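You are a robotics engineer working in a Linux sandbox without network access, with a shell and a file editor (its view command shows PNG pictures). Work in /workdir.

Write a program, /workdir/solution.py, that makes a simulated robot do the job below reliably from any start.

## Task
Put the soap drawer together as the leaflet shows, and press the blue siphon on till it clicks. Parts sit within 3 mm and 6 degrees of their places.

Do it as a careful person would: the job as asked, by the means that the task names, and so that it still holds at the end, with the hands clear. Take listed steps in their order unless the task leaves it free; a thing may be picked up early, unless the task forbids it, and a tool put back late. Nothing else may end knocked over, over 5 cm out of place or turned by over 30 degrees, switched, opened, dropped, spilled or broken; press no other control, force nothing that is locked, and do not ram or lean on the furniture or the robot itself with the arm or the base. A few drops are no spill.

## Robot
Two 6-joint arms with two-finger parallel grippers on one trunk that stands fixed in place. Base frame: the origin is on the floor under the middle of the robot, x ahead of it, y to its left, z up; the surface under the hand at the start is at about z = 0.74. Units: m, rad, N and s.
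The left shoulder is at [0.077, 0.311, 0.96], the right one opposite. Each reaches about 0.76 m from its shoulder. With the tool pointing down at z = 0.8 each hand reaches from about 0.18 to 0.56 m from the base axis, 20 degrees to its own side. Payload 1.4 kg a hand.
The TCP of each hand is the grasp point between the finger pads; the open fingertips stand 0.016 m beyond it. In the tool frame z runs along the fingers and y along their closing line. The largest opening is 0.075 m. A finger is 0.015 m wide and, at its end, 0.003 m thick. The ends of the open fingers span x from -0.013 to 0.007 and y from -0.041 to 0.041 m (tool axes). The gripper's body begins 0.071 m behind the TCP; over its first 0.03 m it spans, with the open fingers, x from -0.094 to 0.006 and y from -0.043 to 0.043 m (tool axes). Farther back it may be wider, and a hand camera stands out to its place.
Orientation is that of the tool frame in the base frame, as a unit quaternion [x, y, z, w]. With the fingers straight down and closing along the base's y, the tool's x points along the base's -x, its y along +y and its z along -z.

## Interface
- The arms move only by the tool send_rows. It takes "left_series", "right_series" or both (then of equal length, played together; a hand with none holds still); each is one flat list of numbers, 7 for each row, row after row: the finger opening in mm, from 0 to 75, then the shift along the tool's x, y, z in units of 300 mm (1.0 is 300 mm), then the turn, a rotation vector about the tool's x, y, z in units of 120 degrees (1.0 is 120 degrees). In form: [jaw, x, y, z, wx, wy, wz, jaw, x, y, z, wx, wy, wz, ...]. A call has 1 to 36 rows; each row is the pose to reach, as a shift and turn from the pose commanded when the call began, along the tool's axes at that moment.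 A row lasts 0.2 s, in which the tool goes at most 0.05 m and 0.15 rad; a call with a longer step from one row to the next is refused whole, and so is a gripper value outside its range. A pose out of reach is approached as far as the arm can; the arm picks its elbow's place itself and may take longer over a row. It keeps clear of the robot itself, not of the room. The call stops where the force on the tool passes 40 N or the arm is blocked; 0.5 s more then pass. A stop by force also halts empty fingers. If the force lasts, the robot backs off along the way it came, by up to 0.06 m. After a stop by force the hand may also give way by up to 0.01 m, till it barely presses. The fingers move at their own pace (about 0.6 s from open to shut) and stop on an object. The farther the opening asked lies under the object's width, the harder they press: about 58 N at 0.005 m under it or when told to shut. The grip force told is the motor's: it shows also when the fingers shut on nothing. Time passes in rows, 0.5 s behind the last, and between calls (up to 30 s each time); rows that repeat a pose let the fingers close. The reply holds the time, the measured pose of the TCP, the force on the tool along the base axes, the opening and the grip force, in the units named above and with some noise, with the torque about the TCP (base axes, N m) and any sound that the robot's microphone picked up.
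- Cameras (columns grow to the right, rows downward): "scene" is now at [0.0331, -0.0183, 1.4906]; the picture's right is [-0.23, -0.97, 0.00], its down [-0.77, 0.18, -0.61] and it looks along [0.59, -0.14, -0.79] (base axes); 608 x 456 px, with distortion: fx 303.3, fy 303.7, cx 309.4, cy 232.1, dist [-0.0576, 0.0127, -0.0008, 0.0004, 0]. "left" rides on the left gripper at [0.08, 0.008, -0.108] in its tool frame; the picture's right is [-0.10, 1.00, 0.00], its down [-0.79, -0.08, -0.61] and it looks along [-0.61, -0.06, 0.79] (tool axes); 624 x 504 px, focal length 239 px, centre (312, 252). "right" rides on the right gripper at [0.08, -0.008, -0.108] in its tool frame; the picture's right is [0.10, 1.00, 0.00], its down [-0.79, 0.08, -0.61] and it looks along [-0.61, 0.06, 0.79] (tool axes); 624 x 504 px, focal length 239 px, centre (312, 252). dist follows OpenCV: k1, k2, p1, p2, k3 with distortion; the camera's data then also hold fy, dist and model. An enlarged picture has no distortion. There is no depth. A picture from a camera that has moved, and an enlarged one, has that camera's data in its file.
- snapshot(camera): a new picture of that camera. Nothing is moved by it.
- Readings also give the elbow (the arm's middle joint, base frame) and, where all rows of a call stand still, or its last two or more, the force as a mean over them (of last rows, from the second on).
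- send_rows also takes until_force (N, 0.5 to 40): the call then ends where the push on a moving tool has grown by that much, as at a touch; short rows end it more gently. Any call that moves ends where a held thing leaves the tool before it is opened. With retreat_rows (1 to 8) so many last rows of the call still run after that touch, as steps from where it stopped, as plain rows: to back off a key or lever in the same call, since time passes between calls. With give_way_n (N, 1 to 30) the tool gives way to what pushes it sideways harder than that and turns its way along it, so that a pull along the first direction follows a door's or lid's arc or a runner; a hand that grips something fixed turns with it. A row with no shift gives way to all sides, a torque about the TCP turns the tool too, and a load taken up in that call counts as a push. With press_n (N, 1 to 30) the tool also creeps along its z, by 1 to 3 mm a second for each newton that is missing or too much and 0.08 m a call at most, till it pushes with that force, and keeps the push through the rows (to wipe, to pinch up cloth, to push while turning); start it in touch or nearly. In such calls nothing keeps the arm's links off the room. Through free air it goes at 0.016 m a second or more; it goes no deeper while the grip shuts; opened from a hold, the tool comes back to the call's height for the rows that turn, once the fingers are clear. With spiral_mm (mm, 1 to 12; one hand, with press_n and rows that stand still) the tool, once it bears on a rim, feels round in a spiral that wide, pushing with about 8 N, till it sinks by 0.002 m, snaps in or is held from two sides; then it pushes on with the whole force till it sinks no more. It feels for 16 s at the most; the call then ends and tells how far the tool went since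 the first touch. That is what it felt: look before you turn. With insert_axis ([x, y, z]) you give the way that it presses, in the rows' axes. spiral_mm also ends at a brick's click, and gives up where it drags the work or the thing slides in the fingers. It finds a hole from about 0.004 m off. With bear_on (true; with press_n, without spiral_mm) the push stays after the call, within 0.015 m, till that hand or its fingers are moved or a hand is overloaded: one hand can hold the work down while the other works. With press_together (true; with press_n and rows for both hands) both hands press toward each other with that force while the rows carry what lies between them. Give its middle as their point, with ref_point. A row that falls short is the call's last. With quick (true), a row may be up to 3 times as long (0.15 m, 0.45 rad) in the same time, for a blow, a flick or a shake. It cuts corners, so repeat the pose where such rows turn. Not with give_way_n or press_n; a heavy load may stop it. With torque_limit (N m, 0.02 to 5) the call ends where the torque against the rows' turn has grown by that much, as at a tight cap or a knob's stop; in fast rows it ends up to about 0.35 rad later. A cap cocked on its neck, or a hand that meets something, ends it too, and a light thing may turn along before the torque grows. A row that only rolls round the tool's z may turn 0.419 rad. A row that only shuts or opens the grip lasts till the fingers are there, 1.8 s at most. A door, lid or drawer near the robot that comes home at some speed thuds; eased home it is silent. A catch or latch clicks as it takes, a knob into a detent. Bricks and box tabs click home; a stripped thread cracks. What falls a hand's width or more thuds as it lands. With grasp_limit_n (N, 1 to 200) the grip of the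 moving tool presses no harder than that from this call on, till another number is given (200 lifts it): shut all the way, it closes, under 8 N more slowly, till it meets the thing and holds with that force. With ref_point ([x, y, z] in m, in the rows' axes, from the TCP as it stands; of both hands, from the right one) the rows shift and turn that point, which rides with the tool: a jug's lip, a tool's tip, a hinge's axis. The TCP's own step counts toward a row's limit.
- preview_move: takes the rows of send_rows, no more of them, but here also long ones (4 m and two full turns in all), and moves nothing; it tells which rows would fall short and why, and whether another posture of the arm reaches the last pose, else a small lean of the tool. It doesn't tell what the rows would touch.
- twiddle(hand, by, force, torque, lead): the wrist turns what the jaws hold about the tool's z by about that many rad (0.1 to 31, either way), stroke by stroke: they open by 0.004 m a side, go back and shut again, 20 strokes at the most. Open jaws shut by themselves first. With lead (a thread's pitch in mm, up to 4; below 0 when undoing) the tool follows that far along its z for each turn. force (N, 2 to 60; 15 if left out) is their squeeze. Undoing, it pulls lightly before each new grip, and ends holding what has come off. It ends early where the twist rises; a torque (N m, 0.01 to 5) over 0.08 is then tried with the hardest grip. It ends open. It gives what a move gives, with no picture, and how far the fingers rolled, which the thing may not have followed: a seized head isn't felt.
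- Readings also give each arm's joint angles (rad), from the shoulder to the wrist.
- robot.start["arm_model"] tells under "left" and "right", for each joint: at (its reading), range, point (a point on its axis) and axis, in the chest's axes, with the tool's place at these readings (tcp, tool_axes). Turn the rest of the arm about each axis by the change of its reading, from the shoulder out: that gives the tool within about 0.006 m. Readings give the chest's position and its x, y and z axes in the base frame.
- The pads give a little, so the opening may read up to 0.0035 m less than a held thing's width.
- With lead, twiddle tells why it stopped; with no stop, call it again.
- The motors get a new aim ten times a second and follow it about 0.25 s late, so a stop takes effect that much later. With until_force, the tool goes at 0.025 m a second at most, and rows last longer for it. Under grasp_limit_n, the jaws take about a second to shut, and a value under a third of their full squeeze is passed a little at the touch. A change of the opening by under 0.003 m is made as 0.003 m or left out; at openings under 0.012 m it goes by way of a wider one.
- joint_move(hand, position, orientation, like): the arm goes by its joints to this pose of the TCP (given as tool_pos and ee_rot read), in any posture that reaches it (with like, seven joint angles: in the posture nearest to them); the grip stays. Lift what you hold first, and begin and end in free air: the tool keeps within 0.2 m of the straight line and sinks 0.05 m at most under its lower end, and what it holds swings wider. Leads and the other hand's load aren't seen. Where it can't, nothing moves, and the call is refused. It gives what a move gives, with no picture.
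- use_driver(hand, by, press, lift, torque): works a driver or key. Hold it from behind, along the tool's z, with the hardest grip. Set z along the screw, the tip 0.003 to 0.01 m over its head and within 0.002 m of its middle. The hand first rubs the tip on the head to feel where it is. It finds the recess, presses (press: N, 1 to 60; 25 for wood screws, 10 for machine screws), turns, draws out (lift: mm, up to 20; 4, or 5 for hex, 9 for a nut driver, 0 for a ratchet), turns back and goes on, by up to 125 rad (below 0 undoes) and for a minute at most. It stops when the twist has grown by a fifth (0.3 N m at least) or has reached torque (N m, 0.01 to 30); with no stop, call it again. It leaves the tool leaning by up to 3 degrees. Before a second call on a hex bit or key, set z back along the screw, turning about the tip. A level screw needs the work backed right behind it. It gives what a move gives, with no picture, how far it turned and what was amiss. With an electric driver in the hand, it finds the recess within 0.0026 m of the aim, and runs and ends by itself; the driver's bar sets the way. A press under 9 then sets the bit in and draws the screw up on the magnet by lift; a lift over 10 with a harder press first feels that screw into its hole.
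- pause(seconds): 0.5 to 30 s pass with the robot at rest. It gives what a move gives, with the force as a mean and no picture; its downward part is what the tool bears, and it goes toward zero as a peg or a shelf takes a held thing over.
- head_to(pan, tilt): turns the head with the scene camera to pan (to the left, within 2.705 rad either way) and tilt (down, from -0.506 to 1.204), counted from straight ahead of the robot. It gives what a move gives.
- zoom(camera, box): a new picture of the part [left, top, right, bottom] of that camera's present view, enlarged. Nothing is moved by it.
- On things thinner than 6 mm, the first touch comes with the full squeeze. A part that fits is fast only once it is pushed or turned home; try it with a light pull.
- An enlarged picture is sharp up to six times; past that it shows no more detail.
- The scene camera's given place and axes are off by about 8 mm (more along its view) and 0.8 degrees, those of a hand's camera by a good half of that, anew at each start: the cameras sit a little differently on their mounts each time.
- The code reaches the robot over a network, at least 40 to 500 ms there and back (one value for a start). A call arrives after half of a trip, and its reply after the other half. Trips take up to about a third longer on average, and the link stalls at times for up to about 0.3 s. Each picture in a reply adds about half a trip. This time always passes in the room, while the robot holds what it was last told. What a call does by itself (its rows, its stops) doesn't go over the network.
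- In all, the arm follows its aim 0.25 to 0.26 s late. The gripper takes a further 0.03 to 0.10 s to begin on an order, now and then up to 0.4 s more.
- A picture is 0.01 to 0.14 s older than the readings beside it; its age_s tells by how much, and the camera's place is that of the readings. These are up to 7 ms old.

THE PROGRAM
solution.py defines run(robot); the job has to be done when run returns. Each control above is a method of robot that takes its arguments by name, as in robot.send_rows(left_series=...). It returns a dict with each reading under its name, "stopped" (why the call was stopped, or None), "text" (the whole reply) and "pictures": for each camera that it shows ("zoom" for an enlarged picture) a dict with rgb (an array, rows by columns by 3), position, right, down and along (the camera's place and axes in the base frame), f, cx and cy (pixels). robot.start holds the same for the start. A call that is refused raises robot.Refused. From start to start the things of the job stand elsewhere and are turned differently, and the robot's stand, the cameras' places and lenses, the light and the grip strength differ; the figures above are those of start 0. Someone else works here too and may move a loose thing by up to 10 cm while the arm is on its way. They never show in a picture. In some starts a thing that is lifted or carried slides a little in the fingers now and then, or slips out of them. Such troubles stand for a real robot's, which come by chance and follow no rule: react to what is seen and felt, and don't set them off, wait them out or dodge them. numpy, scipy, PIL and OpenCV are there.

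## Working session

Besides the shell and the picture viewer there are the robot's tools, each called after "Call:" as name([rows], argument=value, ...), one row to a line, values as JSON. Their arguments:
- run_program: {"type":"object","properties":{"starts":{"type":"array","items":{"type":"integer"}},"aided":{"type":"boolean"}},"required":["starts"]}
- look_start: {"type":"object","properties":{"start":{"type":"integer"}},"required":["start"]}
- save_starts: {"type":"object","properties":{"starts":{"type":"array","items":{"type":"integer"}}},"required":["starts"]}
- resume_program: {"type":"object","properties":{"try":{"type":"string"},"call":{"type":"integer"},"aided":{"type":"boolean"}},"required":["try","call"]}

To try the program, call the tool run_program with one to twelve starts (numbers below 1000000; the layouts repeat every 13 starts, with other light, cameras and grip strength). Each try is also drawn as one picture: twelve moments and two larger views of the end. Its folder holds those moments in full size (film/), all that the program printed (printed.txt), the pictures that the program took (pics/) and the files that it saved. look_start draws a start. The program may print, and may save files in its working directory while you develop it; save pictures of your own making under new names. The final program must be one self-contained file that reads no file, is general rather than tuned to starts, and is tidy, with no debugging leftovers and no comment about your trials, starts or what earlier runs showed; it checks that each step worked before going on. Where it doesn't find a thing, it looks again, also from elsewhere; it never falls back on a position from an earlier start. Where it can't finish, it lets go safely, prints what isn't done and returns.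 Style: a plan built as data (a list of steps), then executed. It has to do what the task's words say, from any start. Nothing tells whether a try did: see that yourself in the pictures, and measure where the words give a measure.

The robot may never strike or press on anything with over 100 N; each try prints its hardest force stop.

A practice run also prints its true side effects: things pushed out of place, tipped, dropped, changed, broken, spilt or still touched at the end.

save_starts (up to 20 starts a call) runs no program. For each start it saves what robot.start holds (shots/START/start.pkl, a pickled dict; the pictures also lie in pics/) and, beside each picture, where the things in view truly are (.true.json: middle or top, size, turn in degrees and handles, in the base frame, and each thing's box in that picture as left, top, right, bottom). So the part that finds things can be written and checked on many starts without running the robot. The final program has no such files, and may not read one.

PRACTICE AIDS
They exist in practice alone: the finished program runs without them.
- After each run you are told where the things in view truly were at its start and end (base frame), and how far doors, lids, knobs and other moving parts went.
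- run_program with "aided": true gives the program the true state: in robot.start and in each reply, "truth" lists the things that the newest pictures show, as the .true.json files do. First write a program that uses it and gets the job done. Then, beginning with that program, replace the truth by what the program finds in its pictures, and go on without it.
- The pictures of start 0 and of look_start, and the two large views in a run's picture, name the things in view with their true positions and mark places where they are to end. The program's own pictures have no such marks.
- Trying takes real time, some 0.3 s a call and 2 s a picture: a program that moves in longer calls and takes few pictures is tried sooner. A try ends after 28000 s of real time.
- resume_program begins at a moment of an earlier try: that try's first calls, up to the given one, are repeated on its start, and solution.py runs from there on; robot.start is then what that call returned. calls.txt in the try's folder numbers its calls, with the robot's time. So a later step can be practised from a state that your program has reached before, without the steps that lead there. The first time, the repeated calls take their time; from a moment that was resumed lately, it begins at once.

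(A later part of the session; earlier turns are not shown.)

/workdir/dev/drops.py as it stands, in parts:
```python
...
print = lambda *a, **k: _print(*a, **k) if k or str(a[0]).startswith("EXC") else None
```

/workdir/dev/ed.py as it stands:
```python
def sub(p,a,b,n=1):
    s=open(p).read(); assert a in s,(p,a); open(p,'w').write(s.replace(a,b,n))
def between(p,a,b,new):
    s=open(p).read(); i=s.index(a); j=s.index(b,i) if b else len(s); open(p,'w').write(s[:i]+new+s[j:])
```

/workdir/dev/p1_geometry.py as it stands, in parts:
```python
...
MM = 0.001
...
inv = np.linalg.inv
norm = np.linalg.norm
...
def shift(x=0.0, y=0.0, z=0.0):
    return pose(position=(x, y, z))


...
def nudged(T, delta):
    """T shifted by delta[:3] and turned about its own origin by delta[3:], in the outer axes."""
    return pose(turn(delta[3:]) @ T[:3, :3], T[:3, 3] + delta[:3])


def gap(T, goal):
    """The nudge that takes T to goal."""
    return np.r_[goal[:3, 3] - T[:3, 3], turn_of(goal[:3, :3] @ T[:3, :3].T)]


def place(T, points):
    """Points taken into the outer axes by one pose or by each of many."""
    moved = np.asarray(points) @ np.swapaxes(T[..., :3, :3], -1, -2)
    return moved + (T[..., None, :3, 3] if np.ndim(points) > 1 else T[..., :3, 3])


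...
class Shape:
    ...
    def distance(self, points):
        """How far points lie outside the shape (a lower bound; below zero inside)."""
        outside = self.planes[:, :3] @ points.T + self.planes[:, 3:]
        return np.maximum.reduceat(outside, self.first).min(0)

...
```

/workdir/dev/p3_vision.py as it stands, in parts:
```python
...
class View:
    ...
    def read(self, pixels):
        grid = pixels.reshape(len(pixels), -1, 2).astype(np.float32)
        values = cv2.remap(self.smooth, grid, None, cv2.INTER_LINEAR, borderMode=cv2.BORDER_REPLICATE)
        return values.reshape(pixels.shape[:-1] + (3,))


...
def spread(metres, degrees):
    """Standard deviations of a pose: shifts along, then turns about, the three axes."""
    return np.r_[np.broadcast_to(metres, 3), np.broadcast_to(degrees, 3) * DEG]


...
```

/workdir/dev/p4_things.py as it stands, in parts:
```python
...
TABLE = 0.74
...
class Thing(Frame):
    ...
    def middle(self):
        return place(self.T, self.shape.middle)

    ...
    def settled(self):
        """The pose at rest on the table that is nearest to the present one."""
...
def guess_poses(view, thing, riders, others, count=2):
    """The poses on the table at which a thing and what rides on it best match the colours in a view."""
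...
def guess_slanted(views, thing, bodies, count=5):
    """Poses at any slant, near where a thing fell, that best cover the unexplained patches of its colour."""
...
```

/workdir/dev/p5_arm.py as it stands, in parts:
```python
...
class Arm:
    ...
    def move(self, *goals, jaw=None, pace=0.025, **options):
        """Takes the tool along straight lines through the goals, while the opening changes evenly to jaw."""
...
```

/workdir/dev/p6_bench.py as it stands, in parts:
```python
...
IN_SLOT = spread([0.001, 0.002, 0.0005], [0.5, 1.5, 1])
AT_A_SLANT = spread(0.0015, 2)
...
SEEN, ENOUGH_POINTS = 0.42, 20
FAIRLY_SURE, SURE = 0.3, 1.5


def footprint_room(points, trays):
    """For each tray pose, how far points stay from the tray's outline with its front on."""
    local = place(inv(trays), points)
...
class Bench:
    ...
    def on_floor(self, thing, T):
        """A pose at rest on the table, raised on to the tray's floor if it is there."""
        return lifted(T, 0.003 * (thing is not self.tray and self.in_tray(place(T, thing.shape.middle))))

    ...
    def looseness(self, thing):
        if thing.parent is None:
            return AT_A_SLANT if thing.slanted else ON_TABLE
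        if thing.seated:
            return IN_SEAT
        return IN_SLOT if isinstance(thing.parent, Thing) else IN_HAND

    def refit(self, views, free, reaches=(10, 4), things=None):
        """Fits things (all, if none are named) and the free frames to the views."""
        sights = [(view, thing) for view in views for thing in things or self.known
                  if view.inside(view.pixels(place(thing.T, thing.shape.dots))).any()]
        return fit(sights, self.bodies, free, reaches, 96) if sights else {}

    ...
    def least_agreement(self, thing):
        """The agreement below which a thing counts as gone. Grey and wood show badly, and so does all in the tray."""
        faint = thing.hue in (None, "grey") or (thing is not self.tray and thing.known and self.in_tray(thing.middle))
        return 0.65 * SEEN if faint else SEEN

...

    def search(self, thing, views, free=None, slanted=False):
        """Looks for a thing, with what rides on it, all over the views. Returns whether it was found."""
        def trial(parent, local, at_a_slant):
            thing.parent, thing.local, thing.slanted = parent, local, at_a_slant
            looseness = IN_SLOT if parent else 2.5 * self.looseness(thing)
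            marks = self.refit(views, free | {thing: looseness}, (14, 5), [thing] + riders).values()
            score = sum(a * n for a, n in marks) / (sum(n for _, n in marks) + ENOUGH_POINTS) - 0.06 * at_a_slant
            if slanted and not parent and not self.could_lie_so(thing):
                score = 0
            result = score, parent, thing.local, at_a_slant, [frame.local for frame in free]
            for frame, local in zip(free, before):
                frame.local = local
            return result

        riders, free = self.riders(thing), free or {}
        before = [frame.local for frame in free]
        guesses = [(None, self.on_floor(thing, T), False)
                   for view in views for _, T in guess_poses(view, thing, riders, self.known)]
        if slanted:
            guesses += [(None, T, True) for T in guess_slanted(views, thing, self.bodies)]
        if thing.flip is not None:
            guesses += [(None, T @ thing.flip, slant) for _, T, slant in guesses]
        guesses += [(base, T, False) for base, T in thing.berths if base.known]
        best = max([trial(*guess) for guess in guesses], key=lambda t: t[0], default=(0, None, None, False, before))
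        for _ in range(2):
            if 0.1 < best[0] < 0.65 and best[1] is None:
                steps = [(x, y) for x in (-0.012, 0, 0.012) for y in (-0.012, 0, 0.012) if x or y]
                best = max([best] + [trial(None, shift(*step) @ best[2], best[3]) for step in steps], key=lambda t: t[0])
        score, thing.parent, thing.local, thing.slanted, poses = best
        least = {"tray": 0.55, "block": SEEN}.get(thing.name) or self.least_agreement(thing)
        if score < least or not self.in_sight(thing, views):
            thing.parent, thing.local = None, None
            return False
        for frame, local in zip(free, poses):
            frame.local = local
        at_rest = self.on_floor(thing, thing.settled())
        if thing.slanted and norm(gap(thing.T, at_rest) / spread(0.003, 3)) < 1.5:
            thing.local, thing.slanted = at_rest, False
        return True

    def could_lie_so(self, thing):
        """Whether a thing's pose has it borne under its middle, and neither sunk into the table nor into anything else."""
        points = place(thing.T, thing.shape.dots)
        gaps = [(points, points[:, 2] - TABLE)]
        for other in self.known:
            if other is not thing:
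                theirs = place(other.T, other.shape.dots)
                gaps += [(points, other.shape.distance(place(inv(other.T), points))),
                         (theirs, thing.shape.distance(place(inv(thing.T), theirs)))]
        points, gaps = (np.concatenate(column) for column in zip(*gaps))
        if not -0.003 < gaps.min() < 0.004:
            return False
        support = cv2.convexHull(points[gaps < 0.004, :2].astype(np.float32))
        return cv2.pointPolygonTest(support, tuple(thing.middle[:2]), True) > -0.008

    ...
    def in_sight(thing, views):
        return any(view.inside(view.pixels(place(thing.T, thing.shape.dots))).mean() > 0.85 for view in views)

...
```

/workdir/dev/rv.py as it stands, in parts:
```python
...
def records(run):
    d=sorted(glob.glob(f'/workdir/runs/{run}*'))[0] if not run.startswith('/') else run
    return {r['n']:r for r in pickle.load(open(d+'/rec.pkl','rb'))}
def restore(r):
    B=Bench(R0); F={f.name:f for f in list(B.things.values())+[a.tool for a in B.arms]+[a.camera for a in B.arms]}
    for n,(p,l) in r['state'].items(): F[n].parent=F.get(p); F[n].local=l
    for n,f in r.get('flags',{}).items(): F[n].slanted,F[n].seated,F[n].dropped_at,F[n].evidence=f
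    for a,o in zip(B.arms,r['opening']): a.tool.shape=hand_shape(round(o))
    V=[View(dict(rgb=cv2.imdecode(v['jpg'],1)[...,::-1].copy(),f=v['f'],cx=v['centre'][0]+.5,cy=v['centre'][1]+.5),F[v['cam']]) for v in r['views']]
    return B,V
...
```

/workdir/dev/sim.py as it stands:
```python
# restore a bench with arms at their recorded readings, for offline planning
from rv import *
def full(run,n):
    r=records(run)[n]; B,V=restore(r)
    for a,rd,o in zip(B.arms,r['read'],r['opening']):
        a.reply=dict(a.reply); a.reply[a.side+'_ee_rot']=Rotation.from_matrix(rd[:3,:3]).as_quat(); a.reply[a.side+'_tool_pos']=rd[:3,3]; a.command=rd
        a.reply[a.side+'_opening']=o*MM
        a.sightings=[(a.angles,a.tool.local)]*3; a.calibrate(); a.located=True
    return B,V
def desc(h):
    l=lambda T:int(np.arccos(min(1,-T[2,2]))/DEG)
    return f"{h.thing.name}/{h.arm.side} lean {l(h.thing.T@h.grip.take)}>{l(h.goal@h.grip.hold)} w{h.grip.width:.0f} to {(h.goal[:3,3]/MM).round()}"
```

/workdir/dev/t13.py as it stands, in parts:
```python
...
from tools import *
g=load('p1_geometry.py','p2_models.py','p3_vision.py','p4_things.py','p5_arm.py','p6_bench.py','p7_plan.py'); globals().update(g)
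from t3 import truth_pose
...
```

```bash
cd /workdir/dev; cat p8*.py; cat hook.py drops.py t32.py
```

```text
# ---------------------------------------------------------------- doing the job

PLAN = [Step("gauge", "tray", shift(0.05, 0.02925, 0.0035), gates=(0.0515,), most_lean=50),
        Step("divider", "tray", shift(0, -0.02925, 0.0035), gates=(0.0515,), most_lean=50),
        Step("siphon", "tray", shift(-0.04, -0.02925, 0.007), gates=(0.029,), most_lean=22, click=True),
        Step("cover", "tray", shift(-0.061, -0.02925, 0.046), gates=(0.029, 0.009), most_lean=45),
        Step("front", "tray", shift(-0.136, 0, 0), gates=(0.052,), most_lean=45, snug=0.002)]
MOST_HOPS, MOST_MISHAPS, MOST_DRAGS = 25, 10, 3


class Job:
    """Carries out the steps, one pick and place at a time, each planned from what the cameras have just shown."""

    def __init__(self, robot):
        self.bench = Bench(robot)
        self.tray, self.tray_placed, self.drags, self.clicked = self.bench.tray, False, 0, False
        for arm in self.bench.arms:
            arm.find_own_fingers()

    def misfit(self, step):
        """How far a part is from its seat, as a distance and an angle."""
        thing = self.bench.things[step.part]
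        seats = self.tray.T @ step.seat @ thing.alike
        angle = min(norm(gap(thing.T, seat)[3:]) for seat in seats) if len(seats) < 3 else np.arccos(min(1, thing.T[2, 2]))
        return norm(thing.middle - place(seats[0], thing.shape.middle)), angle

    def is_done(self, step):
        thing = self.bench.things[step.part]
        if not thing.known or thing.parent is not self.tray or (step.click and not self.clicked):
            return False
        distance, angle = self.misfit(step)
        return distance < 0.003 and angle < 6 * DEG

    def carry_out(self, step):
        self.bench.mishaps = self.drags = 0
        for _ in range(MOST_HOPS):
            try:
                self.bench.survey([self.tray, self.bench.things[step.part]])
                if self.is_done(step):
                    self.bench.things[step.part].seated = True
                    return
                if self.bench.mishaps >= MOST_MISHAPS:
                    break
                self.advance(step)
            except Trouble as trouble:
                print(f"{step.part}: {trouble}")
                self.recover()
                if self.bench.mishaps > MOST_MISHAPS:
                    break
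        raise Trouble(f"the {step.part} would not go in")

    def advance(self, step):
        """Does the next move toward a step's end: of its part, of the tray, or of what is in the tray's way."""
        bench, thing, index = self.bench, self.bench.things[step.part], [s.part for s in PLAN].index(step.part)
        held = next((other for other in bench.known if bench.holder(other)), None)
        cost, hops = Router(bench, thing, step).route([-1]) if held in (None, thing) else (np.inf, [])
        if not held and (cost > 12 or not self.tray_placed) and self.drags < MOST_DRAGS:
            drag = plan_tray(bench, PLAN[index:], PLAN[:index], not hops)
            self.tray_placed = drag is None
            if drag and not drag[2]:
                return self.drag(*drag[:2])
            if drag:
                blocker = drag[2][0]
                hops = plan_clearing(bench, blocker, drag[1], next(s for s in PLAN if s.part == blocker.name)) or hops
        if not hops:
            bench.mishaps += 1
            hops = Router(bench, held or thing).route(slice(1, None))[1]
        if hops:
            self.hop(hops[0])
        elif held:
            raise Trouble(f"no place to put the {held.name} down")
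        else:
            self.rake(thing)

    def recover(self):
        """Raises the hands after a mishap, and opens them unless they hold a part."""
        self.bench.mishaps += 1
        for arm in self.bench.arms:
            for thing in self.bench.riders(arm.tool):
                if arm.opening < 1:
                    self.bench.lose(thing)
            if arm.tool.T[2, 3] < TABLE + 0.14:
                with contextlib.suppress(Trouble):
                    if not self.bench.riders(arm.tool):
                        arm.grip(max(arm.jaw, arm.opening + 10))
                    arm.rise(RISE)

    def finish(self):
        """Sets down whatever is still held and takes the hands away."""
        for arm in self.bench.arms:
            try:
                for thing in self.bench.riders(arm.tool):
                    for hop in Router(self.bench, thing).route(slice(1, None))[1][:1]:
                        self.hop(hop)
                self.bench.travel(arm, arm.home)
            except Trouble as trouble:
                print(f"clearing up: {trouble}")
            for thing in self.bench.riders(arm.tool):
                arm.move(lifted(arm.tool.T, TABLE - thing.corners[:, 2].min()), until_force=15)
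                arm.grip(75)
                arm.rise(RISE)

    # ------------------------------------------------------------ the hands' work

    def hop(self, hop):
        arm, thing = hop[:2]
        watcher = self.post_watcher(hop)
        on_peg = hop.step and hop.step.click and thing.parent is self.tray
        if not self.bench.holder(thing):
            height = 0.065 if thing.slanted or self.bench.in_tray(thing.middle) else 0.03
            self.close_on(hop)
            self.note_held(hop)
            if not on_peg:
                arm.rise(height)
                self.check(arm, [thing])
        if not hop.step:
            return self.set_down(hop, watcher)
        base = self.bench.things[hop.step.base]
        seat = min(hop.step.seat @ thing.alike, key=lambda T: norm(gap(base.T @ T, hop.goal)[3:]))
        if not on_peg:
            self.thread(hop, base, seat, watcher)
        self.push_home(hop, base, seat, watcher)

    def post_watcher(self, hop):
        """Aims the idle hand's camera at the place where a hop ends."""
        watcher = self.bench.other(hop.arm)
        tools = np.array([hop.thing.T @ hop.grip.take, hop.goal @ hop.grip.hold])
        ends = hop.arm.solve(np.vstack([tools, lifted(tools, RISE)]))
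        postures = np.vstack([ends, np.linspace(*ends[2:], 5)[1:-1]])
        self.bench.gaze(watcher, place(hop.goal, hop.thing.shape.middle), postures)
        self.bench.look(watcher, self.tray.corners)
        return watcher

    def steer(self, arm, aim, needed, watcher=None, tolerance=0.003, tries=3):
        """Brings a hand down till the pictures show it at the pose that aim() gives."""
        for _ in range(tries):
            if arm.settle(aim()):
                raise Trouble(f"the {arm.side} hand met something")
            self.check(arm, needed, watcher)
            miss = gap(arm.tool.T, aim())
            if norm(miss[:3] * [1, 1, 0.4]) + 0.025 * norm(miss[3:]) < tolerance:
                return

    def check(self, arm, needed, watcher=None, threaded=False):
        """Looks at what is near the hand, and makes sure that the needed things are there."""
        near = np.vstack([place(thing.T, thing.shape.dots) for thing in needed])
        far = norm(near - arm.tool.T[:3, 3], axis=1)
        lost = self.bench.look(arm, near[far < far.min() + 0.09], watcher, threaded)
        for thing in [] if threaded else needed:
            unsure = thing.flip is not None and thing.evidence < SURE and not self.bench.riders(thing)
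            if unsure and thing.parent is not self.tray and self.bench.tell_ends(thing, self.bench.views):
                raise Trouble(f"the {thing.name} is the other way round")
            if thing in lost:
                if thing.slanted or (thing is not self.tray and self.bench.in_tray(thing.middle)):
                    self.bench.lose(thing)
                raise Trouble(f"the {thing.name} is not where it was")

    def come_down(self, hop):
        arm, thing, grip = hop[:3]
        self.bench.travel(arm, lifted(thing.T @ grip.take, RISE), grip.opening)
        self.check(arm, [thing])
        self.steer(arm, lambda: lifted(thing.T @ grip.take, 0.03), [thing])
        self.steer(arm, lambda: thing.T @ grip.take, [thing], tolerance=0.002)

    def close_on(self, hop):
        """Comes down on a thing and shuts the fingers on it."""
        arm, thing, grip = hop[:3]
        self.come_down(hop)
        take = thing.T @ grip.take
        if grip.slide or np.ptp(thing.corners[:, 2]) < 0.006:
            arm.move(lifted(take, -0.004), touching=True, pace=0.003)
        if grip.slide:
            arm.move(lifted(slid_in(take, grip), -0.003), touching=True, pace=0.004)
            arm.move(lifted(slid_in(take, grip), 0.009), jaw=grip.width, touching=True, pace=0.0015)
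        arm.grip(0)
        if thing.name == "front" and thing.T[2, 2] > 0.9 and arm.opening > grip.width + 3:
            # The fingertips have caught the channel on its back.
            arm.grip(grip.opening)
            arm.settle(lifted(take, 0.005))
            arm.grip(0)
        if not max(1, grip.width - 3.7) < arm.opening < grip.width + (5 if thing is self.tray else 1.7):
            raise Trouble(f"the fingers shut to {arm.opening:.1f} mm on the {thing.name}")

    def note_held(self, hop):
        """Puts a thing in the hand on the map, centred and squared up between the fingers."""
        arm, thing, grip = hop[:3]
        off = gap(grip.hold, inv(thing.T) @ arm.tool.T) * np.allclose(grip.take, grip.hold)
        across = grip.hold[:3, 1]
        hold = nudged(grip.hold, np.r_[off[:3] - across * (off[:3] @ across), across * (off[3:] @ across)])
        thing.parent, thing.local, thing.slanted = arm.tool, inv(hold), False

    def let_go(self, hop, base=None, local=None):
        arm, thing, grip = hop[:3]
        arm.grip(min(grip.opening, grip.width + 14))
        thing.parent, thing.local = base, local if base else thing.settled()
        arm.rise(RISE - BACK_OFF, BACK_OFF)

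    def set_down(self, hop, watcher):
        arm, thing = hop[:2]
        self.bench.travel(arm, lifted(hop.goal, 0.03) @ inv(thing.local))
        self.check(arm, [thing], watcher)
        self.steer(arm, lambda: lifted(hop.goal, 0.006) @ inv(thing.local), [thing], watcher)
        arm.move(lifted(hop.goal, -0.002) @ inv(thing.local), touching=True, pace=0.004)
        self.let_go(hop)

    def drag(self, hop, way):
        """Slides the tray along the table by one of its walls."""
        self.drags += 1
        self.post_watcher(hop)
        self.close_on(hop)
        hold = inv(self.tray.T) @ hop.arm.tool.T
        try:
            hop.arm.move(*(lifted(way, 0.002) @ hold), hop.goal @ hold, touching=True)
        finally:
            self.tray.local = hop.arm.tool.T @ inv(hold)
            self.let_go(hop)
        self.tray_placed = True

    def rake(self, thing):
        """Presses the shut fingertips lightly on a thing and draws it along."""
        hop = plan_rake(self.bench, thing)
        if hop is None:
            raise Trouble(f"no way to pick up the {thing.name}")
        self.post_watcher(hop)
        self.come_down(hop)
        hop.arm.move(lifted(thing.T @ hop.grip.take, -0.011), touching=True, pace=0.003)
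        hop.arm.move(lifted(hop.goal @ hop.grip.take, -0.011), touching=True, pace=0.005)
        thing.local = hop.goal
        self.bench.lose(thing)
        hop.arm.rise(RISE)

    def thread(self, hop, base, seat, watcher):
        """Lines a held part up over its seat and lowers it through each gate in turn."""
        arm, thing = hop[:2]
        needed = [thing, base]

        def aim(height, x=0.0):
            return base.T @ shift(x, 0, height) @ seat @ inv(thing.local)

        thing.berths.append((base, seat))
        self.bench.travel(arm, aim(hop.step.gates[0] + 0.022))
        if norm(gap(watcher.tool.T, watcher.home)[:3]) < 0.03:
            self.post_watcher(hop)
        self.check(arm, needed, watcher)
        for gate in hop.step.gates:
            for _ in range(5):
                self.steer(arm, lambda: aim(gate + 0.004), needed, watcher, 0.0011)
                arm.move(aim(gate - 0.009, hop.step.snug), touching=True, pace=0.004)
                self.check(arm, needed, watcher, threaded=True)
                if gap(aim(gate), arm.tool.T)[2] < -0.005:
                    break
            else:
                raise Trouble(f"the {thing.name} does not thread in")

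    def push_home(self, hop, base, seat, watcher):
        """Slides a threaded part down, lightly or till it clicks, lets go and sees how it sits."""
        arm, thing = hop[:2]
        home = base.T @ seat @ inv(thing.local)
        arm.heard_click = False
        free = self.slide_down(arm, home, (base.T @ seat)[:3, 3], 0.009 if hop.step.click else 0.003)
        if free and hop.step.click:
            self.press(arm, home)
        self.check(arm, [thing, base], watcher, threaded=True)
        height = max(0, gap(base.T @ seat, thing.T)[2] - 0.002)
        self.let_go(hop, base, lifted(seat, height))
        self.check(arm, [thing, base], watcher, threaded=True)
        if height > 0.001:
            self.bench.find_height(thing, seat, height)
        thing.seated = base is self.tray and self.is_done(hop.step)

    def slide_down(self, arm, home, foot, near):
        """Lowers a threaded part, tilting it about its foot where it binds. Returns whether it came near home."""
        for tilt in np.array([0, 0, 3, -3]) * DEG:
            height = gap(home, arm.tool.T)[2]
            if tilt:
                rocked = shift(*foot) @ spin(*tilt * home[:3, 1]) @ shift(*-foot) @ home
                arm.move(lifted(rocked, height + 0.003), touching=True)
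            way = [lifted(rocked, max(0.002, height - 0.015))] if tilt else []
            arm.move(*way, lifted(home, min(0.002, height)), lifted(home, -0.004), touching=True, pace=0.006, until_force=18)
            if gap(home, arm.tool.T)[2] < near:
                return True
        arm.move(lifted(home, gap(home, arm.tool.T)[2] + 0.003), touching=True)
        return False

    def press(self, arm, home):
        """Presses till a click is heard. The joints are soft: the farther down the hand is sent, the harder it pushes."""
        for depth in np.arange(0.008, 0.05, 0.004):
            if arm.heard_click or arm.move(lifted(home, -depth), touching=True, pace=0.002):
                break
        self.clicked |= arm.heard_click
        arm.move(home, touching=True)


def run(robot):
    job = Job(robot)
    try:
        for step in PLAN:
            job.carry_out(step)
    except Trouble as trouble:
        print(trouble)
    job.finish()
    for step in PLAN:
        if not job.is_done(step):
            print(f"not done: the {step.part} is not in its place")


# ======== dev logging (not part of the final program)
import time as _time, pickle as _pickle, traceback as _tb, sys as _sys
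np.set_printoptions(precision=1, suppress=True, linewidth=220)
_LOG = open("log.txt", "w")
_S = dict(n=0, calls=0, t0=_time.time(), job=None, rec=[], truth={})
def _log(*a):
    print(*a, file=_LOG, flush=True)
def _g(v):
    return "[" + " ".join(f"{x:.1f}" for x in np.r_[v[:3] / MM, v[3:] / DEG]) + "]"
def _overlay(view, sel, bodies):
    im = np.clip((view.rgb / 255.) ** .8 * 255, 0, 255).astype(np.uint8).copy()
    for b in sel:
        if not view.inside(view.pixels(place(b.T, b.shape.dots))).any(): continue
        p = Probe(view, b, bodies, 5, count=500)
        for u, a in zip(p.pixels, p.agreement()):
            cv2.circle(im, tuple(int(round(x)) for x in u * 8), 6, (0, 255, 0) if a > .4 else (255, 0, 0), -1, cv2.LINE_AA, 3)
    return im
def _save(bench, views, tag):
    _S["n"] += 1
    st = {f.name: (f.parent.name if f.parent else None, f.local) for f in list(bench.things.values()) + [a.tool for a in bench.arms] + [a.camera for a in bench.arms]}
    _S["rec"].append(dict(n=_S["n"], tag=tag, state=st, flags={t.name: (t.slanted, t.seated, t.dropped_at, t.evidence) for t in bench.things.values()}, opening=[a.opening for a in bench.arms], read=[a.reading for a in bench.arms], truth=dict(_S["truth"]),
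                          views=[dict(cam=v.camera.name, f=v.f, centre=v.centre, jpg=cv2.imencode(".jpg", v.rgb[..., ::-1], [1, 95])[1]) for v in views]))
    return _S["n"]
class _Robot:
    def __init__(s, r): s.r = r; s.start = r.start; s.Refused = r.Refused
    def __getattr__(s, k):
        def call(**kw):
            rep = getattr(s.r, k)(**kw); _S["calls"] += 1
            if rep.get("truth"): _S["truth"].update(rep["truth"] if isinstance(rep["truth"], dict) else {})
            if k not in ("zoom", "snapshot"):
                txt = [l for l in rep["text"].splitlines() if not l.startswith(("left", "right", "chest", "head", "time_s"))]
                if rep["stopped"] or any(w in rep["text"].lower() for w in ("click", "sound", "thud", "heard")): _log("   !!", _S["calls"], f"t{rep['time_s']:.0f}", " | ".join(txt)[:300].replace("; the commanded pose is now the measured one", ""))
            return rep
        return call
def _wrap(cls, name, before=None, after=None):
    f = getattr(cls, name)
    def w(self, *a, **k):
        b = before(self, *a, **k) if before else None
        r = f(self, *a, **k)
        if after: after(self, r, b, *a, **k)
        return r
    setattr(cls, name, w)
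def _hopdesc(h):
    h = h
    l = lambda T: int(np.arccos(min(1, -T[2, 2])) / DEG)
    return f"{h.thing.name}/{h.arm.side} lean {l(h.thing.T @ h.grip.take)}>{l(h.goal @ h.grip.hold)} w{h.grip.width:.0f}{'' if np.allclose(h.grip.take, h.grip.hold) else ' SCOOP' if h.grip.slide else ' SWIVEL'}{' RAKE' if not h.grip.width else ''}{' SLANT' if h.thing.slanted else ''}{' ' + h.step.base if h.step else ''} from {(h.thing.T[:3, 3] / MM).round()} to {(h.goal[:3, 3] / MM).round()}"
def _after_look(self, r, b, arm, *a, **k):
    n = _save(self, self.views, "look")
    s = f"  look#{n} c{_S['calls']} {arm.side[0]} tool{_g(gap(b[0], arm.tool.T))} " + " ".join(f"{t.name[:2]}{a:.2f}/{c}" for t, (a, c) in self.marks.items() if c > 10 and (c > 99 or a < .5 or t.parent is arm.tool or len(self.marks) < 3))
    for t in self.riders(arm.tool):
        s += f" slid{_g(gap(b[1][t], t.local))}"
        for st in PLAN:
            if st.part == t.name and norm(t.middle - place(self.tray.T, st.seat[:3, 3])) < .15:
                seat = min(st.seat @ t.alike, key=lambda T: norm(gap(T, inv(self.tray.T) @ t.T)[3:]))
                s += f" seat{_g(gap(seat, inv(self.tray.T) @ t.T))}"
    _log(s + (" LOST " + ",".join(t.name for t in r) if r else ""))
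_wrap(Bench, "look", lambda self, arm, *a, **k: (arm.tool.T.copy(), {t: t.local for t in self.things.values()}), _after_look)
_wrap(Bench, "take_in_table", None, lambda self, r, b, *a: _log(f"  table#{_save(self, r, 'table')} c{_S['calls']} known", [t.name[:2] for t in self.known]))
def _where(bench, t):
    s = f"{(t.middle / MM).round().astype(int).tolist()} up{np.round(t.T[2, :3], 1).tolist()}{' on ' + t.parent.name if t.parent else ''}{' slant' if t.slanted else ''}"
    if t is not bench.tray and bench.in_tray(t.middle): s += f" INTRAY{(place(inv(bench.tray.T), t.middle)[:2] / MM).round().astype(int).tolist()}"
    return s.replace(", ", ",")
_wrap(Bench, "search", None, lambda self, r, b, t, *a, **k: _log("FOUND" if k.get("slanted") else "  search", t.name, r and _where(self, t), k.get("slanted") and "#%d" % _save(self, a[0], "drop") or ""))
_wrap(Arm, "send", None, lambda self, r, b, cmds, jaws, *a, **k: _log(f"   send c{_S['calls']} {self.side[0]} n{len(cmds)} jaw{self.opening:.1f} read-cmd{_g(gap(cmds[-1], self.reading))} F{np.array(self.reply[self.side + '_contact_force'])}") if (k.get("touching") or r) else None)
_wrap(Arm, "find_own_fingers", lambda self: self.camera.local, lambda self, r, b: _log("fingers", self.side, r, _g(gap(b, self.camera.local))))
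for _n in ("come_down", "set_down", "drag", "thread", "push_home"):
    _wrap(Job, _n, (lambda n: lambda self, h, *a, **k: _log(f"{n.replace('come_down', 'close_on')} c{_S['calls']} t{h.arm.reply['time_s']:.0f}", _hopdesc(h) if n in ("come_down",) else ""))(_n))
_wrap(Job, "__init__", None, lambda self, r, b, *a: _S.update(job=self))
_wrap(Job, "carry_out", lambda self, st: _log("STEP", st.part), lambda self, r, b, st: _log("DONE", st.part, np.array(self.misfit(st)) / [MM, DEG]))
_wrap(Bench, "anchor", None, lambda self, r, b: _log("  anchor", self.tray.T[:2, 3] / MM, [a.errors / np.r_[[DEG] * 6, [MM] * 3] for a in self.arms]))
_wrap(Job, "recover", lambda self: _log("RECOVER", _sys.exc_info()[1]))
_run = run
def run(robot):
    try:
        _run(_Robot(robot))
    except Exception as e:
        _log(_tb.format_exc()); print("EXC", repr(e)[:150])
    _log("calls", _S["calls"], "real", round(_time.time() - _S["t0"]), "cpu", round(_time.process_time()))
    _pickle.dump(_S["rec"], open("rec.pkl", "wb"))


# ======== practice only: let each part fall once during a carry, and go on after a failed step
_rng = np.random.default_rng()
_fell = set()
_DROP = dict(gauge=.9, divider=.9, siphon=.3, cover=.9, front=.7)
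_swing, _send = Arm.swing, Arm.send
def _swing2(self, path, jaw=None):
    held = _S["job"].bench.riders(self.tool) if _S["job"] else []
    self._drop = bool(held) and held[0].name not in _fell and len(path) > 1 and _rng.random() < _DROP[held[0].name]
    if self._drop: _fell.add(held[0].name)
    return _swing(self, path, jaw)
def _send2(self, commands, jaws, *a, **k):
    if getattr(self, "_drop", False):
        self._drop = False
        n = int(_rng.integers(min(2, len(commands) - 1), len(commands)))
        commands = (list(commands) + [commands[-1]] * 3)[:n + 3]
        _send(self, commands, [0] * n + [self.opening + 6] * 3)
        _log("   !! forced drop row", n)
        self.grip(0)
        raise Trouble("it slipped")
    return _send(self, commands, jaws, *a, **k)
Arm.swing, Arm.send = _swing2, _send2
_carry = Job.carry_out
def _carry2(self, step):
    try: _carry(self, step)
    except Trouble as e:
        _log("FAILED", step.part, e); self.bench.things[step.part].hue = self.bench.things[step.part].hue
        if step.part == "siphon": PLAN.remove(next(s for s in PLAN if s.part == "cover"))
Job.carry_out = _carry2
MOST_MISHAPS = 7
_print = print
print = lambda *a, **k: _print(*a, **k) if k or str(a[0]).startswith("EXC") else None
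from sim import *
import re
for run in sys.argv[1:]:
  d=glob.glob(f'/workdir/runs/{run}*')[0]; R=records(d); L=open(d+'/log.txt').read()
  for name,res,n in re.findall(r'FOUND (\w+) (.*) #(\d+)',L):
    B,V=restore(R[int(n)]); th=B.things[name]; at=th.dropped_at; th.parent=th.local=None; th.dropped_at=at; t=time.time()
    ok=B.search(th,V,slanted=True)
    print(run[-3:],n,name[:2],res[:38],'->',ok and f"{(th.middle/MM).round().astype(int).tolist()} {th.T[2,:3].round(1).tolist()} {'slant'*th.slanted}".replace(', ',','),flush=True)
```

```bash
cd /workdir/dev; cat sim.py; cat ed.py; time python t32.py 028_start111 028_start112 028_start109 028_start108
```

```text
# restore a bench with arms at their recorded readings, for offline planning
from rv import *
def full(run,n):
    r=records(run)[n]; B,V=restore(r)
    for a,rd,o in zip(B.arms,r['read'],r['opening']):
        a.reply=dict(a.reply); a.reply[a.side+'_ee_rot']=Rotation.from_matrix(rd[:3,:3]).as_quat(); a.reply[a.side+'_tool_pos']=rd[:3,3]; a.command=rd
        a.reply[a.side+'_opening']=o*MM
        a.sightings=[(a.angles,a.tool.local)]*3; a.calibrate(); a.located=True
    return B,V
def desc(h):
    l=lambda T:int(np.arccos(min(1,-T[2,2]))/DEG)
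    return f"{h.thing.name}/{h.arm.side} lean {l(h.thing.T@h.grip.take)}>{l(h.goal@h.grip.hold)} w{h.grip.width:.0f} to {(h.goal[:3,3]/MM).round()}"
def sub(p,a,b,n=1):
    s=open(p).read(); assert a in s,(p,a); open(p,'w').write(s.replace(a,b,n))
def between(p,a,b,new):
    s=open(p).read(); i=s.index(a); j=s.index(b,i) if b else len(s); open(p,'w').write(s[:i]+new+s[j:])
111 9 fr [521,236,779] up[0.0,0.0,1.0] -> [522,237,779] [-0.0,-0.0,1.0] 
111 22 ga [353,-66,797] up[1.0,-0.0,0.0] slant I -> [353,-63,789] [-0.9,-0.4,0.2] slant
111 43 di [338,-235,742] up[-1.0,-0.0,-0.0] -> [338,-235,742] [-1.0,-0.0,-0.0] 
112 8 ga False -> False
112 10 ga False -> False
112 14 ga False -> False
112 16 ga [531,59,750] up[-1.0,-0.2,0.0] slant I -> False
112 25 ga False -> False
112 27 ga [529,61,756] up[0.9,0.4,0.0] slant INT -> False
112 34 ga False -> False
112 36 ga [529,62,756] up[-0.9,-0.4,-0.0] slant  -> False
112 43 ga False -> False
112 45 ga False -> False
112 49 ga [529,58,749] up[-1.0,-0.2,-0.0] slant  -> False
112 57 ga False -> False
112 59 ga False -> False
112 63 ga False -> [530,57,749] [-1.0,-0.2,-0.0] slant
112 65 ga False -> False
112 69 ga [530,58,748] up[-1.0,-0.2,-0.0] slant  -> False
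112 77 ga False -> False
112 79 ga [532,64,757] up[0.9,0.4,0.0] slant INT -> False
112 86 ga False -> False
112 88 ga [559,77,755] up[0.9,-0.3,0.1] slant IN -> False
112 93 ga False -> [531,62,748] [-1.0,-0.2,-0.0] slant
112 95 ga False -> False
112 99 ga False -> False
112 101 ga False -> False
112 113 di False -> False
112 115 di [499,-19,766] up[-0.7,-0.0,0.7] slant -> [499,-19,766] [-0.7,-0.0,0.7] slant
112 119 ga [536,60,749] up[1.0,0.3,-0.0] slant IN -> False
112 136 si [324,134,749] up[-1.0,-0.0,-0.0] -> [324,134,749] [-1.0,-0.0,-0.0] 
112 182 fr [344,78,779] up[-0.0,-0.0,1.0] -> [344,79,779] [-0.0,-0.0,1.0] 
109 18 ga [313,20,796] up[-1.0,-0.0,0.0] slant I -> [313,20,796] [1.0,0.0,0.0] slant
109 53 di [478,-164,768] up[0.0,-1.0,0.0] slant -> [478,-164,767] [-0.0,1.0,0.0] 
109 78 si [366,-131,749] up[-1.0,-0.0,0.0] -> [366,-131,749] [-1.0,0.0,0.0] 
108 21 ga [442,-92,756] up[-0.9,0.0,0.4] slant -> False
108 60 di [447,-69,742] up[-1.0,-0.0,0.0] -> [447,-69,742] [-1.0,-0.0,0.0] 
108 90 si [414,92,782] up[-0.0,-0.0,1.0] on tray -> False
108 109 co [379,210,752] up[0.0,0.0,1.0] -> [379,210,752] [0.0,0.0,1.0] 
108 133 fr [510,307,779] up[-0.0,0.0,1.0] -> [510,307,779] [-0.0,0.0,1.0] 
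108 140 fr [511,307,779] up[-0.0,-0.0,1.0] -> [511,307,779] [-0.0,-0.0,1.0] 
real	1m41.128s
user	2m1.016s
sys	0m4.515s
```

```bash
cd /workdir/dev; cat rv.py | head -60; cat > t33.py <<'E'
from sim import *
import re
for run in sys.argv[1:]:
 for d in sorted(glob.glob(f'/workdir/runs/{run}*')):
  try: R=records(d)
  except Exception: continue
  L=open(d+'/log.txt').read()
  for name,res,n in re.findall(r'FOUND (\w+) (.*) #(\d+)',L):
    if 'slant' not in res: continue
    B,V=restore(R[int(n)]); thing=B.things[name]
    if not thing.known: continue
    points = place(thing.T, thing.shape.dots)
    gaps = [(points, points[:, 2] - TABLE)]
    for other in B.known:
        if other is not thing:
            theirs = place(other.T, other.shape.dots)
            gaps += [(points, other.shape.distance(place(inv(other.T), points))),(theirs, thing.shape.distance(place(inv(thing.T), theirs)))]
    points, gaps = (np.concatenate(c) for c in zip(*gaps))
    out=[]
    for tol in (.004,.006,.008):
        if (gaps<tol).any():
            support = cv2.convexHull(points[gaps < tol, :2].astype(np.float32)); out.append(round(1000*cv2.pointPolygonTest(support, tuple(thing.middle[:2]), True)))
    print(d[-12:].replace('start',''),n,name[:2],res[:32],round(gaps.min()*1000,1),out)
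E
python t33.py 025 026 028
```

```text
# viewer for rec.pkl:  rv.py RUN n[:k] n ... [-s scale] [-c cols] [-raw]
from tools import *
g=load(*sorted(p.split('/')[-1] for p in glob.glob('/workdir/dev/p[1-8]_*.py'))); globals().update(g)
class R0: start=pickle.load(open('/workdir/shots/0/start.pkl','rb'))
def records(run):
    d=sorted(glob.glob(f'/workdir/runs/{run}*'))[0] if not run.startswith('/') else run
    return {r['n']:r for r in pickle.load(open(d+'/rec.pkl','rb'))}
def restore(r):
    B=Bench(R0); F={f.name:f for f in list(B.things.values())+[a.tool for a in B.arms]+[a.camera for a in B.arms]}
    for n,(p,l) in r['state'].items(): F[n].parent=F.get(p); F[n].local=l
    for n,f in r.get('flags',{}).items(): F[n].slanted,F[n].seated,F[n].dropped_at,F[n].evidence=f
    for a,o in zip(B.arms,r['opening']): a.tool.shape=hand_shape(round(o))
    V=[View(dict(rgb=cv2.imdecode(v['jpg'],1)[...,::-1].copy(),f=v['f'],cx=v['centre'][0]+.5,cy=v['centre'][1]+.5),F[v['cam']]) for v in r['views']]
    return B,V
if __name__=='__main__':
    a=sys.argv[1:]; opt={'-s':.8,'-c':3,'-g':.8}
    for k in list(opt):
        if k in a: i=a.index(k); opt[k]=float(a[i+1]); del a[i:i+2]
    raw='-raw' in a; a=[x for x in a if x!='-raw']; ims=[]
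    for x in a:
        if '_' in x: R=records(x); continue
        n,_,k=x.partition(':'); B,V=restore(R[int(n)])
        for v in (V if not k else [V[int(k)]]):
            tips=[Frame('t',hand_shape(o,True),np.eye(4),arm.tool) for arm,o in zip(B.arms,R[int(n)]['opening'])]
            sel=[b for b in B.known if v.inside(v.pixels(place(b.T,b.shape.dots))).any()]
            im=overlay(g,v,[] if raw else sel,B.bodies,gamma=opt['-g'])
            if not raw:
              for t in tips:
                for u in v.pixels(place(t.T,t.shape.dots)): cv2.circle(im,tuple(int(c) for c in np.clip(u,-9e3,9e3)),1,(255,255,0),-1)
            cv2.putText(im,x,(5,20),0,.7,(255,255,0),2); ims.append(im)
    mont(ims,'/tmp/a.png',int(opt['-c']),opt['-s'])
028_107 8 ga [488,-178,746] up[-1.0,-0.1,-0.1 -0.4 [21, 24, 27]
028_107 178 co [458,90,749] up[-0.3,-0.0,-0.9]  0.7 [9, 11, 13]
028_107 186 co [425,73,749] up[-0.3,0.0,-0.9] s 1.0 [9, 11, 12]
028_107 193 co [369,65,749] up[-0.3,0.0,-0.9] s 1.0 [9, 11, 12]
028_107 200 co [374,63,749] up[-0.3,0.0,-0.9] s 0.9 [9, 11, 12]
028_107 207 co [384,63,770] up[-0.3,-0.0,0.9] s 1.0 [-42, -35, -29]
028_108 21 ga [442,-92,756] up[-0.9,0.0,0.4] s -1.0 [21, 22, 22]
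028_109 18 ga [313,20,796] up[-1.0,-0.0,0.0] s -0.5 [20, 24, 26]
028_109 53 di [478,-164,768] up[0.0,-1.0,0.0]  0.3 [1, 3, 3]
028_111 22 ga [353,-66,797] up[1.0,-0.0,0.0] s -0.9 [18, 22, 22]
028_112 16 ga [531,59,750] up[-1.0,-0.2,0.0] s -1.3 [28, 28, 28]
028_112 27 ga [529,61,756] up[0.9,0.4,0.0] sla -0.5 [16, 19, 26]
028_112 36 ga [529,62,756] up[-0.9,-0.4,-0.0]  -0.4 [16, 18, 26]
028_112 49 ga [529,58,749] up[-1.0,-0.2,-0.0]  -1.5 [27, 28, 29]
028_112 69 ga [530,58,748] up[-1.0,-0.2,-0.0]  -1.4 [27, 27, 29]
028_112 79 ga [532,64,757] up[0.9,0.4,0.0] sla -0.3 [16, 16, 26]
028_112 88 ga [559,77,755] up[0.9,-0.3,0.1] sl -1.3 [18, 19, 23]
028_112 115 di [499,-19,766] up[-0.7,-0.0,0.7]  -0.9 [24, 24, 24]
028_112 119 ga [536,60,749] up[1.0,0.3,-0.0] sl -1.4 [27, 28, 28]
```

```bash
cd /workdir/dev; cat > t34.py <<'E'
from sim import *
for x in sys.argv[1:]:
    run,n,name=x.split(':'); R=records(run)
    B,V=restore(R[int(n)]); th=B.things[name]; T0=th.local; at=th.dropped_at
    print(x,'rec',None if T0 is None else (th.middle/MM).round(), B.refit(V,{th:AT_A_SLANT},(5,),[th]).get(th) if T0 is not None else '')
    th.parent=th.local=None
    gs=[(B.on_floor(th,T),False) for v in V for _,T in guess_poses(v,th,[],B.known)]+[(T,True) for T in guess_slanted(V,th,B.bodies)]
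    for T,sl in gs:
        th.local,th.slanted=T,sl
        m=B.refit(V,{th:2.5*B.looseness(th)},(14,5),[th]).get(th,(0,0))
        print('  ',sl,(th.middle/MM).round(),th.T[2,:3].round(1),round(m[0],2),m[1],B.could_lie_so(th))
E
python t34.py 028_start111:22:gauge 028_start108:21:gauge 028_start112:16:gauge
```

```text
028_start111:22:gauge rec [353. -66. 797.] (np.float64(0.7080224923891009), 394)
   False [368. -91. 770.] [ 0.  1. -0.] 0.05 183 True
   False [ 372. -107.  770.] [-0.  1.  0.] 0.1 257 True
   False [381. -74. 744.] [-1.  0.  0.] 0.33 109 True
   False [382. -74. 745.] [-1. -0.  0.] 0.05 166 True
   True [353. -63. 789.] [-0.9 -0.4  0.2] 0.38 367 True
   True [353. -64. 790.] [-0.9 -0.4  0.1] 0.35 337 True
   True [357. -65. 785.] [ 0.8  0.5 -0.3] 0.27 378 True
   True [357. -67. 789.] [0.9 0.3 0.2] 0.27 310 True
   True [354. -65. 795.] [ 1.  -0.1  0.1] 0.28 410 True
028_start108:21:gauge rec [442. -92. 756.] (np.float64(0.8107827550615839), 305)
   False [ 458. -118.  741.] [-1. -0.  0.] 0.21 94 False
   False [436. -99. 767.] [0. 1. 0.] 0.07 244 True
   False [446. -93. 742.] [-1.  0. -0.] 0.37 147 False
   False [435. -97. 767.] [0. 1. 0.] 0.14 254 True
   True [444. -96. 750.] [-1.   0.1  0.1] 0.2 201 False
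   True [443. -91. 749.] [-1.  -0.1  0.1] 0.11 157 False
   True [444. -94. 754.] [ 1.  -0.   0.2] 0.44 247 False
   True [444. -90. 747.] [-1.  -0.1  0.1] 0.09 155 False
   True [443. -93. 759.] [0.9 0.3 0.2] 0.31 240 True
028_start112:16:gauge rec [531.  59. 750.] (np.float64(0.42401352046798757), 90)
   False [537.  61. 770.] [-0.  1.  0.] 0.17 241 True
   False [531.  75. 770.] [ 0.  1. -0.] 0.09 234 True
   False [556.  84. 745.] [-1.  0. -0.] 0.03 62 True
   False [560.  82. 742.] [-1.  0. -0.] 0.11 28 True
   True [543.  62. 762.] [ 0.9 -0.4  0. ] 0.33 105 False
   True [552.  55. 751.] [-0.9  0.4  0. ] 0.32 63 True
   True [543.  55. 754.] [-1.   0.1  0.2] 0.15 68 True
   True [551.  70. 750.] [-0.9 -0.1 -0.3] 0.02 33 False
   True [548.  62. 755.] [-0.9 -0.1 -0.4] 0.22 41 False
```

```bash
cd /workdir/dev; python - <<'E'
from ed import *
between('p6_bench.py','    def search(self, thing, views','    def could_lie_so','''    def search(self, thing, views, free=None, slanted=False):
        """Looks for a thing, with what rides on it, all over the views. Returns whether it was found."""
        def trial(parent, local, at_a_slant):
            thing.parent, thing.local, thing.slanted = parent, local, at_a_slant
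            looseness = IN_SLOT if parent else 2.5 * self.looseness(thing)
            marks = self.refit(views, free | {thing: looseness}, (14, 5), [thing] + riders).values()
            score = sum(a * n for a, n in marks) / (sum(n for _, n in marks) + ENOUGH_POINTS) - 0.06 * at_a_slant
            if slanted and not parent and not self.could_lie_so(thing):
                score *= 0.7
            result = Find(score, parent, thing.local, at_a_slant, [frame.local for frame in free])
            for frame, local in zip(free, before):
                frame.local = local
            return result

        def near(find):
            if not find.slanted:
                return [shift(x, y) @ find.local for x, y in itertools.product((-0.012, 0, 0.012), repeat=2) if x or y]
            middle = find.local @ shift(*thing.shape.middle)
            return [nudged(middle, step) @ shift(*-thing.shape.middle) for step in rng.normal(0, spread(0.003, 9), (8, 6))]

        riders, free, rng = self.riders(thing), free or {}, np.random.default_rng(self.mishaps)
        before = [frame.local for frame in free]
        guesses = [(None, self.on_floor(thing, T), False)
                   for view in views for _, T in guess_poses(view, thing, riders, self.known)]
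        if slanted:
            guesses += [(None, T, True) for T in guess_slanted(views, thing, self.bodies)]
        if thing.flip is not None:
            guesses += [(None, T @ thing.flip, slant) for _, T, slant in guesses]
        guesses += [(base, T, False) for base, T in thing.berths if base.known]
        finds = [Find(0, None, None, False, before)] + [trial(*guess) for guess in guesses]
        for breadth in (5, 4, 3, 2, 1) if slanted else (1, 1):
            finds.sort(key=lambda find: -find.score)
            for k, find in enumerate(finds[:breadth]):
                if finds[0].score < 0.65 and find.score > 0.1 and find.parent is None:
                    finds[k] = max([find] + [trial(None, T, find.slanted) for T in near(find)], key=lambda f: f.score)
        score, thing.parent, thing.local, thing.slanted, poses = max(finds, key=lambda find: find.score)
        least = {"tray": 0.55, "block": SEEN}.get(thing.name) or self.least_agreement(thing)
        if score < least or not self.in_sight(thing, views):
            thing.parent, thing.local = None, None
            return False
        for frame, local in zip(free, poses):
            frame.local = local
        at_rest = self.on_floor(thing, thing.settled())
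        if thing.slanted and norm(gap(thing.T, at_rest) / spread(0.003, 3)) < 1.5:
            thing.local, thing.slanted = at_rest, False
        return True

''')
sub('p6_bench.py','FAIRLY_SURE, SURE = 0.3, 1.5\n','''FAIRLY_SURE, SURE = 0.3, 1.5

# One result of a search. poses: those of the other frames that were free to move.
Find = namedtuple("Find", "score parent local slanted poses")
''')
sub('t32.py',"ok=B.search(th,V,slanted=True)","ok=B.search(th,V,slanted=True); sc=ok and B.refit(V,{th:AT_A_SLANT/9},(5,),[th])[th][0]")
sub('t32.py',"flush=True)","round(float(sc),2),round(time.time()-t),flush=True)")
E
nproc; (for r in 028_start111 028_start112 028_start109 028_start108 028_start107 028_start110; do OMP_NUM_THREADS=1 python t32.py $r > /tmp/t32_$r.txt 2>&1 & done; wait); cat /tmp/t32_028*.txt | cut -c1-110
```

```text
2
107 8 ga [488,-178,746] up[-1.0,-0.1,-0.1] slan -> [488,-178,746] [-1.0,-0.1,-0.1] slant 0.64 18
107 172 co False -> False 0.0 11
107 174 co False -> False 0.0 22
107 178 co [458,90,749] up[-0.3,-0.0,-0.9] slant -> [458,90,749] [-0.3,-0.0,-0.9]  0.71 25
107 186 co [425,73,749] up[-0.3,0.0,-0.9] slant -> [425,73,749] [-0.3,-0.0,-0.9]  0.73 4
107 193 co [369,65,749] up[-0.3,0.0,-0.9] slant -> [369,65,749] [-0.3,-0.0,-0.9]  0.77 4
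107 200 co [374,63,749] up[-0.3,0.0,-0.9] slant -> [374,63,749] [-0.3,0.0,-0.9]  0.76 4
107 207 co [384,63,770] up[-0.3,-0.0,0.9] slant -> [377,63,749] [-0.3,-0.0,-0.9]  0.73 21
107 235 fr [474,261,751] up[1.0,0.0,0.0] -> [474,261,750] [1.0,-0.0,-0.0]  0.63 12
107 246 fr [445,272,751] up[1.0,0.0,0.0] -> [445,272,751] [1.0,-0.0,-0.0]  0.64 12
107 265 fr [467,248,779] up[0.0,0.0,1.0] -> [467,247,780] [0.0,-0.0,1.0]  0.71 10
108 21 ga [442,-92,756] up[-0.9,0.0,0.4] slant -> [442,-92,756] [0.9,-0.0,0.4] slant 0.81 7
108 60 di [447,-69,742] up[-1.0,-0.0,0.0] -> [447,-69,742] [-1.0,-0.0,0.0]  0.69 20
108 90 si [414,92,782] up[-0.0,-0.0,1.0] on tray -> [414,93,781] [0.0,0.0,-1.0] slant 0.74 14
108 109 co [379,210,752] up[0.0,0.0,1.0] -> [379,210,752] [0.0,0.0,1.0]  0.82 8
108 133 fr [510,307,779] up[-0.0,0.0,1.0] -> [510,307,779] [-0.0,0.0,1.0]  0.76 6
108 140 fr [511,307,779] up[-0.0,-0.0,1.0] -> [511,307,779] [-0.0,0.0,1.0]  0.79 5
109 18 ga [313,20,796] up[-1.0,-0.0,0.0] slant I -> [313,20,796] [1.0,0.0,0.0] slant 0.77 6
109 53 di [478,-164,768] up[0.0,-1.0,0.0] slant -> [478,-164,767] [-0.0,1.0,0.0]  0.66 21
109 78 si [366,-131,749] up[-1.0,-0.0,0.0] -> [366,-131,749] [-1.0,-0.0,0.0]  0.85 4
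110 14 ga [441,-215,742] up[-1.0,-0.0,0.0] -> [440,-215,742] [-1.0,-0.0,0.0]  0.84 3
111 9 fr [521,236,779] up[0.0,0.0,1.0] -> [522,237,779] [-0.0,-0.0,1.0]  0.57 34
111 22 ga [353,-66,797] up[1.0,-0.0,0.0] slant I -> [353,-66,797] [1.0,-0.0,0.0] slant 0.72 22
111 43 di [338,-235,742] up[-1.0,-0.0,-0.0] -> False 0.0 10
112 8 ga False -> False 0.0 6
112 10 ga False -> False 0.0 10
112 14 ga False -> False 0.0 10
112 16 ga [531,59,750] up[-1.0,-0.2,0.0] slant I -> [556,51,770] [0.0,1.0,-0.0]  0.38 14
112 25 ga False -> False 0.0 2
112 27 ga [529,61,756] up[0.9,0.4,0.0] slant INT -> False 0.0 12
112 34 ga False -> False 0.0 7
112 36 ga [529,62,756] up[-0.9,-0.4,-0.0] slant  -> [556,46,770] [0.0,1.0,0.0]  0.3 8
112 43 ga False -> False 0.0 2
112 45 ga False -> [530,61,757] [-0.9,-0.4,-0.0] slant 0.57 7
112 49 ga [529,58,749] up[-1.0,-0.2,-0.0] slant  -> False 0.0 4
112 57 ga False -> False 0.0 3
112 59 ga False -> [530,59,756] [0.9,0.4,-0.0] slant 0.6 6
112 63 ga False -> [531,60,755] [-0.9,-0.4,0.0] slant 0.66 3
112 65 ga False -> False 0.0 4
112 69 ga [530,58,748] up[-1.0,-0.2,-0.0] slant  -> [531,60,755] [-0.9,-0.4,-0.0] slant 0.63 7
112 77 ga False -> False 0.0 2
112 79 ga [532,64,757] up[0.9,0.4,0.0] slant INT -> False 0.0 7
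112 86 ga False -> False 0.0 2
112 88 ga [559,77,755] up[0.9,-0.3,0.1] slant IN -> False 0.0 5
112 93 ga False -> [532,65,755] [-0.9,-0.4,-0.0] slant 0.67 6
112 95 ga False -> False 0.0 6
112 99 ga False -> [532,65,755] [-0.9,-0.4,0.0] slant 0.67 7
112 101 ga False -> [559,55,770] [0.0,1.0,-0.0]  0.39 6
112 113 di False -> [499,-19,765] [-0.7,-0.0,0.7] slant 0.56 6
112 115 di [499,-19,766] up[-0.7,-0.0,0.7] slant -> [499,-19,766] [-0.7,-0.0,0.7] slant 0.58 8
112 119 ga [536,60,749] up[1.0,0.3,-0.0] slant IN -> [533,64,755] [0.9,0.4,0.0] slant 0.65 6
112 136 si [324,134,749] up[-1.0,-0.0,-0.0] -> [324,134,749] [-1.0,-0.0,-0.0]  0.86 2
112 182 fr [344,78,779] up[-0.0,-0.0,1.0] -> [344,79,779] [-0.0,-0.0,1.0]  0.49 11
```

```bash
cd /workdir/dev; python t34.py 028_start111:43:divider; python rv.py 028_start111 43 028_start112 63 79 -c 4 -s 0.6 -raw
```

```text
028_start111:43:divider rec [ 338. -235.  742.] (np.float64(0.4774799584884581), 227)
   False [ 333. -225.  742.] [-1. -0.  0.] 0.14 252 True
   False [ 338. -235.  742.] [-1. -0. -0.] 0.47 228 True
   False [ 362. -214.  767.] [ 0.  1. -0.] 0.14 233 True
   False [ 346. -195.  767.] [0. 1. 0.] 0.11 262 True
   True [ 327. -215.  761.] [0.7 0.7 0. ] 0.25 188 False
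   True [ 327. -215.  761.] [0.7 0.7 0. ] 0.25 192 False
   True [ 341. -214.  760.] [-0.7  0.7  0.1] 0.15 245 True
   True [ 333. -222.  758.] [ 0.9 -0.4  0.2] 0.16 256 False
   True [ 327. -223.  754.] [-0.9 -0.3  0. ] 0.39 216 False
```

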